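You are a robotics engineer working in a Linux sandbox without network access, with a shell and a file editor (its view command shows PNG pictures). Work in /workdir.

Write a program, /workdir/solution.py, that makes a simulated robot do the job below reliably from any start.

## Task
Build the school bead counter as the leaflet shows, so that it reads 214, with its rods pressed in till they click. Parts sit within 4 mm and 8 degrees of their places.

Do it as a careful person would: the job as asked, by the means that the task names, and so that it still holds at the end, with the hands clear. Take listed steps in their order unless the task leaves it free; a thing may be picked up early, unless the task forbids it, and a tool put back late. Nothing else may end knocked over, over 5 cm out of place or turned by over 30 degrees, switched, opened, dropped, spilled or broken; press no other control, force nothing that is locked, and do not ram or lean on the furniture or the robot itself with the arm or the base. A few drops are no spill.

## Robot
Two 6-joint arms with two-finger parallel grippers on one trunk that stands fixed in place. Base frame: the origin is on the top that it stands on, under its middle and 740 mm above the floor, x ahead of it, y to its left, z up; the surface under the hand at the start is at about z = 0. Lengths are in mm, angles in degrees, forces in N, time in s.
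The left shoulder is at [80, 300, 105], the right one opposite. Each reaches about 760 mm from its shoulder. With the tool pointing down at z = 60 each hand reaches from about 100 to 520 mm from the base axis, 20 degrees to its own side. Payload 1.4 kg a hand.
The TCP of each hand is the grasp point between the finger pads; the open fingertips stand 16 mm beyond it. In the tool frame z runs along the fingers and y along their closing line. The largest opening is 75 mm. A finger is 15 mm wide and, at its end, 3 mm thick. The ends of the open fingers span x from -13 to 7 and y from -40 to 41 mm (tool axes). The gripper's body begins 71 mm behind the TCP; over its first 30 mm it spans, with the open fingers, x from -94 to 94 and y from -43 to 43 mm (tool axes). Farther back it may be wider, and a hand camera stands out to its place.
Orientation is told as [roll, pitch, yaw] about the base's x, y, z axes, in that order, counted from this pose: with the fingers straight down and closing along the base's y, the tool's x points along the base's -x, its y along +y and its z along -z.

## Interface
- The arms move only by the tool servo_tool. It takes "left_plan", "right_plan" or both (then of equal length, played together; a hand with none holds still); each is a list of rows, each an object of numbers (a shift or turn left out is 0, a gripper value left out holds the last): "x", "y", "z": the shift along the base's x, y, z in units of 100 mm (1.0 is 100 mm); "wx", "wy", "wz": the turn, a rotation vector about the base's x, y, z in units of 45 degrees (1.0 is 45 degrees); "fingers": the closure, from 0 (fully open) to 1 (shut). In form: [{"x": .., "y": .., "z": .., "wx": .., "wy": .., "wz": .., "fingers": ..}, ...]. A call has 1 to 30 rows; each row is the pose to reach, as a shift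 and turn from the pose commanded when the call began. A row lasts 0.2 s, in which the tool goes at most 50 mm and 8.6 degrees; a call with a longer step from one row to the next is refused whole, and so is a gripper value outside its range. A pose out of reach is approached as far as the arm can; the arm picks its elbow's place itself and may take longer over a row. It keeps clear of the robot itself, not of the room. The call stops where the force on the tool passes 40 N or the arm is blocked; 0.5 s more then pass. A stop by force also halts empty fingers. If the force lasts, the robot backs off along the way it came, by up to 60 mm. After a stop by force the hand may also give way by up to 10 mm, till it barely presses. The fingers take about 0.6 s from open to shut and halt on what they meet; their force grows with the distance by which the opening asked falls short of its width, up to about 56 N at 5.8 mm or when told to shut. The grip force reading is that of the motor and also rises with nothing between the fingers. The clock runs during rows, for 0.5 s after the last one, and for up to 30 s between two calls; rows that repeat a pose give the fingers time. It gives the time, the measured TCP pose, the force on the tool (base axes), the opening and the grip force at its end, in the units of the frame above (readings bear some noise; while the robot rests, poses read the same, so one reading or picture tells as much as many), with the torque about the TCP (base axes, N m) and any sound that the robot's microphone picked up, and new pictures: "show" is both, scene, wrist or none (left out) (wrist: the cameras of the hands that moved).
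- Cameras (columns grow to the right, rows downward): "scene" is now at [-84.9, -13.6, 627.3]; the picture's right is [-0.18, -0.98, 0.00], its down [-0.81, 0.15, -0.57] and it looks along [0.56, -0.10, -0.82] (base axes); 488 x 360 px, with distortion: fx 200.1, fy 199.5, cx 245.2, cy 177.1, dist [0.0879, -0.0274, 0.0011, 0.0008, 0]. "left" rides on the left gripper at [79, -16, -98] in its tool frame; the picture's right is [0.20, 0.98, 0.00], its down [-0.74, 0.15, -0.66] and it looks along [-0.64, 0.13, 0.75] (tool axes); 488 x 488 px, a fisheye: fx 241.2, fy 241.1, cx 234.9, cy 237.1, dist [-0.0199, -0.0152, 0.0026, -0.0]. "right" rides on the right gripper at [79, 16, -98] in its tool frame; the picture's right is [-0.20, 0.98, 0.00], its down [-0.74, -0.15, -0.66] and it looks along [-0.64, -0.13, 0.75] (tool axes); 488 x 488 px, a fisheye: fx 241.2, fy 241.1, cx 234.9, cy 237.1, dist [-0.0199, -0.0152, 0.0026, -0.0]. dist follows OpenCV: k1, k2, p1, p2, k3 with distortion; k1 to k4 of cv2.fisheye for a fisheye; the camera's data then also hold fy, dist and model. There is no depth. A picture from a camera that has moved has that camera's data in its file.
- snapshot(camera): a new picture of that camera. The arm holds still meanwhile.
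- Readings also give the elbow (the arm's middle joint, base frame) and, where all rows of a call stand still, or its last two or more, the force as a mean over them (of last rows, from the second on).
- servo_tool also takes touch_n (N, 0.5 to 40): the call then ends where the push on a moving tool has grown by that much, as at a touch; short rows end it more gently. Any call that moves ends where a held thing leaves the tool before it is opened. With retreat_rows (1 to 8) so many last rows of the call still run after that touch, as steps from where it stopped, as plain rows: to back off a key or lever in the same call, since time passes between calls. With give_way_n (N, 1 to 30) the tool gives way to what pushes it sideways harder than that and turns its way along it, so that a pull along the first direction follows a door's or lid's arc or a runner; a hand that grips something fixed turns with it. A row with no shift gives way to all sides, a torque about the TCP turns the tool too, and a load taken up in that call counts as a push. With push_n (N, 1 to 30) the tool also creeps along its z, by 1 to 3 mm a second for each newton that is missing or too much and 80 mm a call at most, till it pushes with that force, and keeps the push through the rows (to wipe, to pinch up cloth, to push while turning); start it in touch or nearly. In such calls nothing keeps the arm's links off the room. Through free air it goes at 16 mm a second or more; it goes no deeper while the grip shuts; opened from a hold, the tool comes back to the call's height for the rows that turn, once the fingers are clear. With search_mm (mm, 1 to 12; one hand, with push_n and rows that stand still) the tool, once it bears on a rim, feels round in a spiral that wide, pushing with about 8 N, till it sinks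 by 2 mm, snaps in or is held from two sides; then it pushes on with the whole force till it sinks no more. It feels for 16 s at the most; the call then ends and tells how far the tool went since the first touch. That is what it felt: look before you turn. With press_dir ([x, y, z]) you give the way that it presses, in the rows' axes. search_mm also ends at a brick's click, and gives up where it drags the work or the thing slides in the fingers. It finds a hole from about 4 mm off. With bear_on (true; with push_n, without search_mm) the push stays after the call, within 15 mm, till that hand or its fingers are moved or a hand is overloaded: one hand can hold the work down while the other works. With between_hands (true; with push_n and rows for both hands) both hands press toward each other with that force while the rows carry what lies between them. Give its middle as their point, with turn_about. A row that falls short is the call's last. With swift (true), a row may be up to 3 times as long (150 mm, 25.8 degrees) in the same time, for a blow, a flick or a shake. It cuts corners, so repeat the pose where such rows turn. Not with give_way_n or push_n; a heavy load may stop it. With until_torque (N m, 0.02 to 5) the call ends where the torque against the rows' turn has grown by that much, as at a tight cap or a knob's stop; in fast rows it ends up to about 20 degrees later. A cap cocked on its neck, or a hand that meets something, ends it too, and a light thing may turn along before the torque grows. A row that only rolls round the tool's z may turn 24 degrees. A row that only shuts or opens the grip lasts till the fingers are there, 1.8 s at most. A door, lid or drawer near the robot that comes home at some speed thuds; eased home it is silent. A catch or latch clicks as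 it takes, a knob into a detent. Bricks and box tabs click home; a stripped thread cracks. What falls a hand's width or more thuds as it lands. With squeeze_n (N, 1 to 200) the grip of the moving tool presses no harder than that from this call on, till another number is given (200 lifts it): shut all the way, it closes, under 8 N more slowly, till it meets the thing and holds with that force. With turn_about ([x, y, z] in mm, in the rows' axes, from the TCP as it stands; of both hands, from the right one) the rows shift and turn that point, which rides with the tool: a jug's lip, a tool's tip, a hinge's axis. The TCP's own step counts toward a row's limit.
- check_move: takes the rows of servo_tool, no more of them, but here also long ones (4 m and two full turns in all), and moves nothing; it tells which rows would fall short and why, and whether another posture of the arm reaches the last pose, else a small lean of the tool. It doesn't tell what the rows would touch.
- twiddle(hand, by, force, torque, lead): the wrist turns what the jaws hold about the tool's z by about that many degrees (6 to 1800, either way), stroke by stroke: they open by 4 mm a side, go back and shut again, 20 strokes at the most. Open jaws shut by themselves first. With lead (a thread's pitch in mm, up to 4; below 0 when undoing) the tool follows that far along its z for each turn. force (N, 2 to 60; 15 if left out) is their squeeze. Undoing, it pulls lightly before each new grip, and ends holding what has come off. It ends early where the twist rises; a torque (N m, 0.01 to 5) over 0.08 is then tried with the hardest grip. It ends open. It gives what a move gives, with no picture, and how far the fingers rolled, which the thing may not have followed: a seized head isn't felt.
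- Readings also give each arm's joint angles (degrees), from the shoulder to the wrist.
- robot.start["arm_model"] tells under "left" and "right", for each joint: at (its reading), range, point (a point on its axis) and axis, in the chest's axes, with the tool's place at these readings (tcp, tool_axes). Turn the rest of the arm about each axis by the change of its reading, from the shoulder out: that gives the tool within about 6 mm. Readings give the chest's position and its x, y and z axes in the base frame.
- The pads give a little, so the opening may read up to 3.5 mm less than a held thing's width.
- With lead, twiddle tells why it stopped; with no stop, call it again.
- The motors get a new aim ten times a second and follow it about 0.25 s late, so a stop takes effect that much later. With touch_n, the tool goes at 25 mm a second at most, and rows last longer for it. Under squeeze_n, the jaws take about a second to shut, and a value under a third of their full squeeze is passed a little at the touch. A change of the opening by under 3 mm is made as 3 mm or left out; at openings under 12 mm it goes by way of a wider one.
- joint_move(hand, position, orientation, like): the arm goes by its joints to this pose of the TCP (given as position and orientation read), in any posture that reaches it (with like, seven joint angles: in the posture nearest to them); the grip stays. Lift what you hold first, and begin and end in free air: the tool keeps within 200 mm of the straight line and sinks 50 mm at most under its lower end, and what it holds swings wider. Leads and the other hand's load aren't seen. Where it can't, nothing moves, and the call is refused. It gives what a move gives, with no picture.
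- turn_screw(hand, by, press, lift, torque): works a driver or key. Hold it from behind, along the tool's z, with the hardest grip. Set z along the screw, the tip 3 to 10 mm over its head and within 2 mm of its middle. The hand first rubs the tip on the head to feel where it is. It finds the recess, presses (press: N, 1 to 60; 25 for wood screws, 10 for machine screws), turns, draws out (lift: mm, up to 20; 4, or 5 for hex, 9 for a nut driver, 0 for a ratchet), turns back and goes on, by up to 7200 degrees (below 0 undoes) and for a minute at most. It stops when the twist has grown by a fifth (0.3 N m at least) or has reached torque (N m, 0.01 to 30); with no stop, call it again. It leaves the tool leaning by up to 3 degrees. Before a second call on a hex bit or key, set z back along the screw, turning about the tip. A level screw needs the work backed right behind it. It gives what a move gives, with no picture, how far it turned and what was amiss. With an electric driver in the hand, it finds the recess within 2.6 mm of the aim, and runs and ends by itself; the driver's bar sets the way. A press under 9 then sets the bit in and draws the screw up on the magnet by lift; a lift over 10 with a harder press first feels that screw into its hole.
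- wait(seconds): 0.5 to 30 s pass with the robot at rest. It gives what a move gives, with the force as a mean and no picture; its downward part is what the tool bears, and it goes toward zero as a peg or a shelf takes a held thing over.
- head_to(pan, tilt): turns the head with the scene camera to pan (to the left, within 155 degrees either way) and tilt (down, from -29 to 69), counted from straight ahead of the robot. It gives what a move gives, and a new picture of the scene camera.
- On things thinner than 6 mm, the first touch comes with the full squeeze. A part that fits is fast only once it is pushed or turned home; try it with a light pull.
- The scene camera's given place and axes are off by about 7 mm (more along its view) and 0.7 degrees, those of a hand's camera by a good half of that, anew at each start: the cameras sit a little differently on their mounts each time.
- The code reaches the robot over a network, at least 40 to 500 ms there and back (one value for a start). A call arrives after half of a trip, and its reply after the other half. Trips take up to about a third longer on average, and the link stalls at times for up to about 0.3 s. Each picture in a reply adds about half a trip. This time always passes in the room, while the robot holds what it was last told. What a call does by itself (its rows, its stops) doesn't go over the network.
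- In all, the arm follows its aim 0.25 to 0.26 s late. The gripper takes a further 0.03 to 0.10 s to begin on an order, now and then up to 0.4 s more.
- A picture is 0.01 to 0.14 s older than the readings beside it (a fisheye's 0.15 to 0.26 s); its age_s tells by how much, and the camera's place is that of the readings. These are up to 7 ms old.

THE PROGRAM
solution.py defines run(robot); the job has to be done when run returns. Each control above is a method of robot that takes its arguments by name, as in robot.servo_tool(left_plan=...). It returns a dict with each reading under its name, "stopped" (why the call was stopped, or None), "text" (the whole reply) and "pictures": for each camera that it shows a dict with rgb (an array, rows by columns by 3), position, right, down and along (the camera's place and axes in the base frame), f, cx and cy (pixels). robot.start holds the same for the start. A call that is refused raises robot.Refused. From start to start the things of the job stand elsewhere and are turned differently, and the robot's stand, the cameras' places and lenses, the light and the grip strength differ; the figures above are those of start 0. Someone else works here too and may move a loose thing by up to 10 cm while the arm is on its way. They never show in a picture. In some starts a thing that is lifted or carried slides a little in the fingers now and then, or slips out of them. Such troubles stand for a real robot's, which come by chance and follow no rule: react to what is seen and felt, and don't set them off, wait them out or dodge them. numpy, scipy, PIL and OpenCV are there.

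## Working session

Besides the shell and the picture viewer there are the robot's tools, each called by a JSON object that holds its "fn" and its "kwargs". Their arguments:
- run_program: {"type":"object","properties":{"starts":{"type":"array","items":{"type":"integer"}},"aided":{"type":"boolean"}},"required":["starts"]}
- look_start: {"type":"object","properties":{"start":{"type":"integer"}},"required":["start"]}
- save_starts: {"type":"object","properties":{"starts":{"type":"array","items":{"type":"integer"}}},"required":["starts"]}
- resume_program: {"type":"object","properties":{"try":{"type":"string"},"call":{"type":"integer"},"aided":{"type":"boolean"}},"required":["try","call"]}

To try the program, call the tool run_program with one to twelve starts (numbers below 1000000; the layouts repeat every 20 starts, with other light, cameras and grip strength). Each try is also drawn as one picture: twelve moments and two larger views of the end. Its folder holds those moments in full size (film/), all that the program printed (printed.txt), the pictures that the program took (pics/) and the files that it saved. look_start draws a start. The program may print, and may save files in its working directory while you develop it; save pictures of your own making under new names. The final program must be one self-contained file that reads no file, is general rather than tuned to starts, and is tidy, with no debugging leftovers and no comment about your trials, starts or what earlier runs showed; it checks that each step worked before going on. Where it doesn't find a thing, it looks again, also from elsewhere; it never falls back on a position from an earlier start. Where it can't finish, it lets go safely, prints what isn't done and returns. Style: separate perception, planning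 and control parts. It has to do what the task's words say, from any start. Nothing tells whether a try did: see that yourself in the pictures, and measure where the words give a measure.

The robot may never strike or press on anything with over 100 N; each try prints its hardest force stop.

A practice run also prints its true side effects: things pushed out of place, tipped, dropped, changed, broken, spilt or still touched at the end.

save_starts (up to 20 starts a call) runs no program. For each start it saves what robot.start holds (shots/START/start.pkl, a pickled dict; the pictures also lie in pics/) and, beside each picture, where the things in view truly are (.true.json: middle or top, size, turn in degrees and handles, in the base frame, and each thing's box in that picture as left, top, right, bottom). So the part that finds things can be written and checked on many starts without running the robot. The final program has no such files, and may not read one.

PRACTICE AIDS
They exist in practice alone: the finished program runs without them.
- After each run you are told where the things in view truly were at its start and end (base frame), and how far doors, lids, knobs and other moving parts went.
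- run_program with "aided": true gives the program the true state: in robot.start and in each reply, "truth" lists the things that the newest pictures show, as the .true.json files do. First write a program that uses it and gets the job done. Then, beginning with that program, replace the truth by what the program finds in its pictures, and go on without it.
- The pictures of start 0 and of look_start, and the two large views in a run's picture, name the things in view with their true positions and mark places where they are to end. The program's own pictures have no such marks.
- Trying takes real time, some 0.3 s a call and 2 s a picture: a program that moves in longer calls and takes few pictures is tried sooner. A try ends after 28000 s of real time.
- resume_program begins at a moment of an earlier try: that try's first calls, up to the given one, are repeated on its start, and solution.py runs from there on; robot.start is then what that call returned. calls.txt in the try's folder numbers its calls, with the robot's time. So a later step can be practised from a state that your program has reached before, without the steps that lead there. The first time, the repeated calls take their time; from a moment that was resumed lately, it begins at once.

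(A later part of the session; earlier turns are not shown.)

View /workdir/runs/031_start219/film.png

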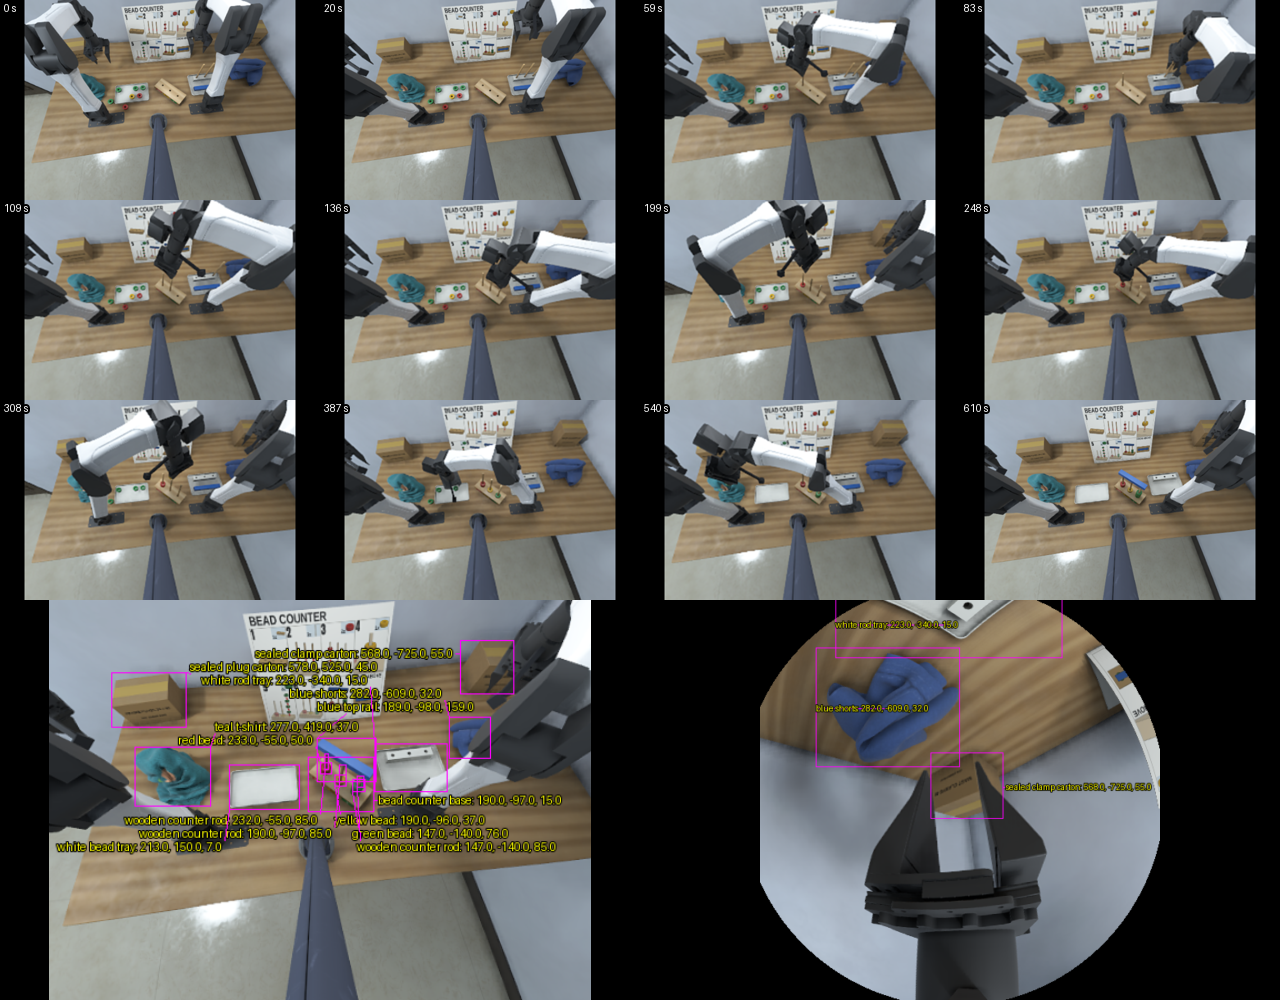

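```bash
cd /workdir && cmp solution.py runs/031_start229/solution.py && cmp solution.py runs/030_start200/solution.py && echo identical && cat runs/03[01]_start*/printed.txt | sort | uniq -c && grep -L "^threading\|^setting\|^pressing" runs/03[01]_start*/printed.txt | wc -l; grep -n "#" solution.py | grep -v "====\|----" | head
```

```text
identical
     24 The bead counter is built and reads 214.
      1 pressing in a rod: the rod tray isn't where it was
      1 setting the rail on: the rail doesn't sit on all three rods
      1 setting the rail on: the rail isn't where it was
      3 threading a green bead: the green bead lies otherwise than planned
      2 threading a red bead: the red bead lies otherwise than planned
      4 threading a yellow bead: the yellow bead lies otherwise than planned
16
19:# Geometry
113:# Models: what is believed about arms, cameras and parts
766:# Perception
1592:# Planning
2038:# Control
```

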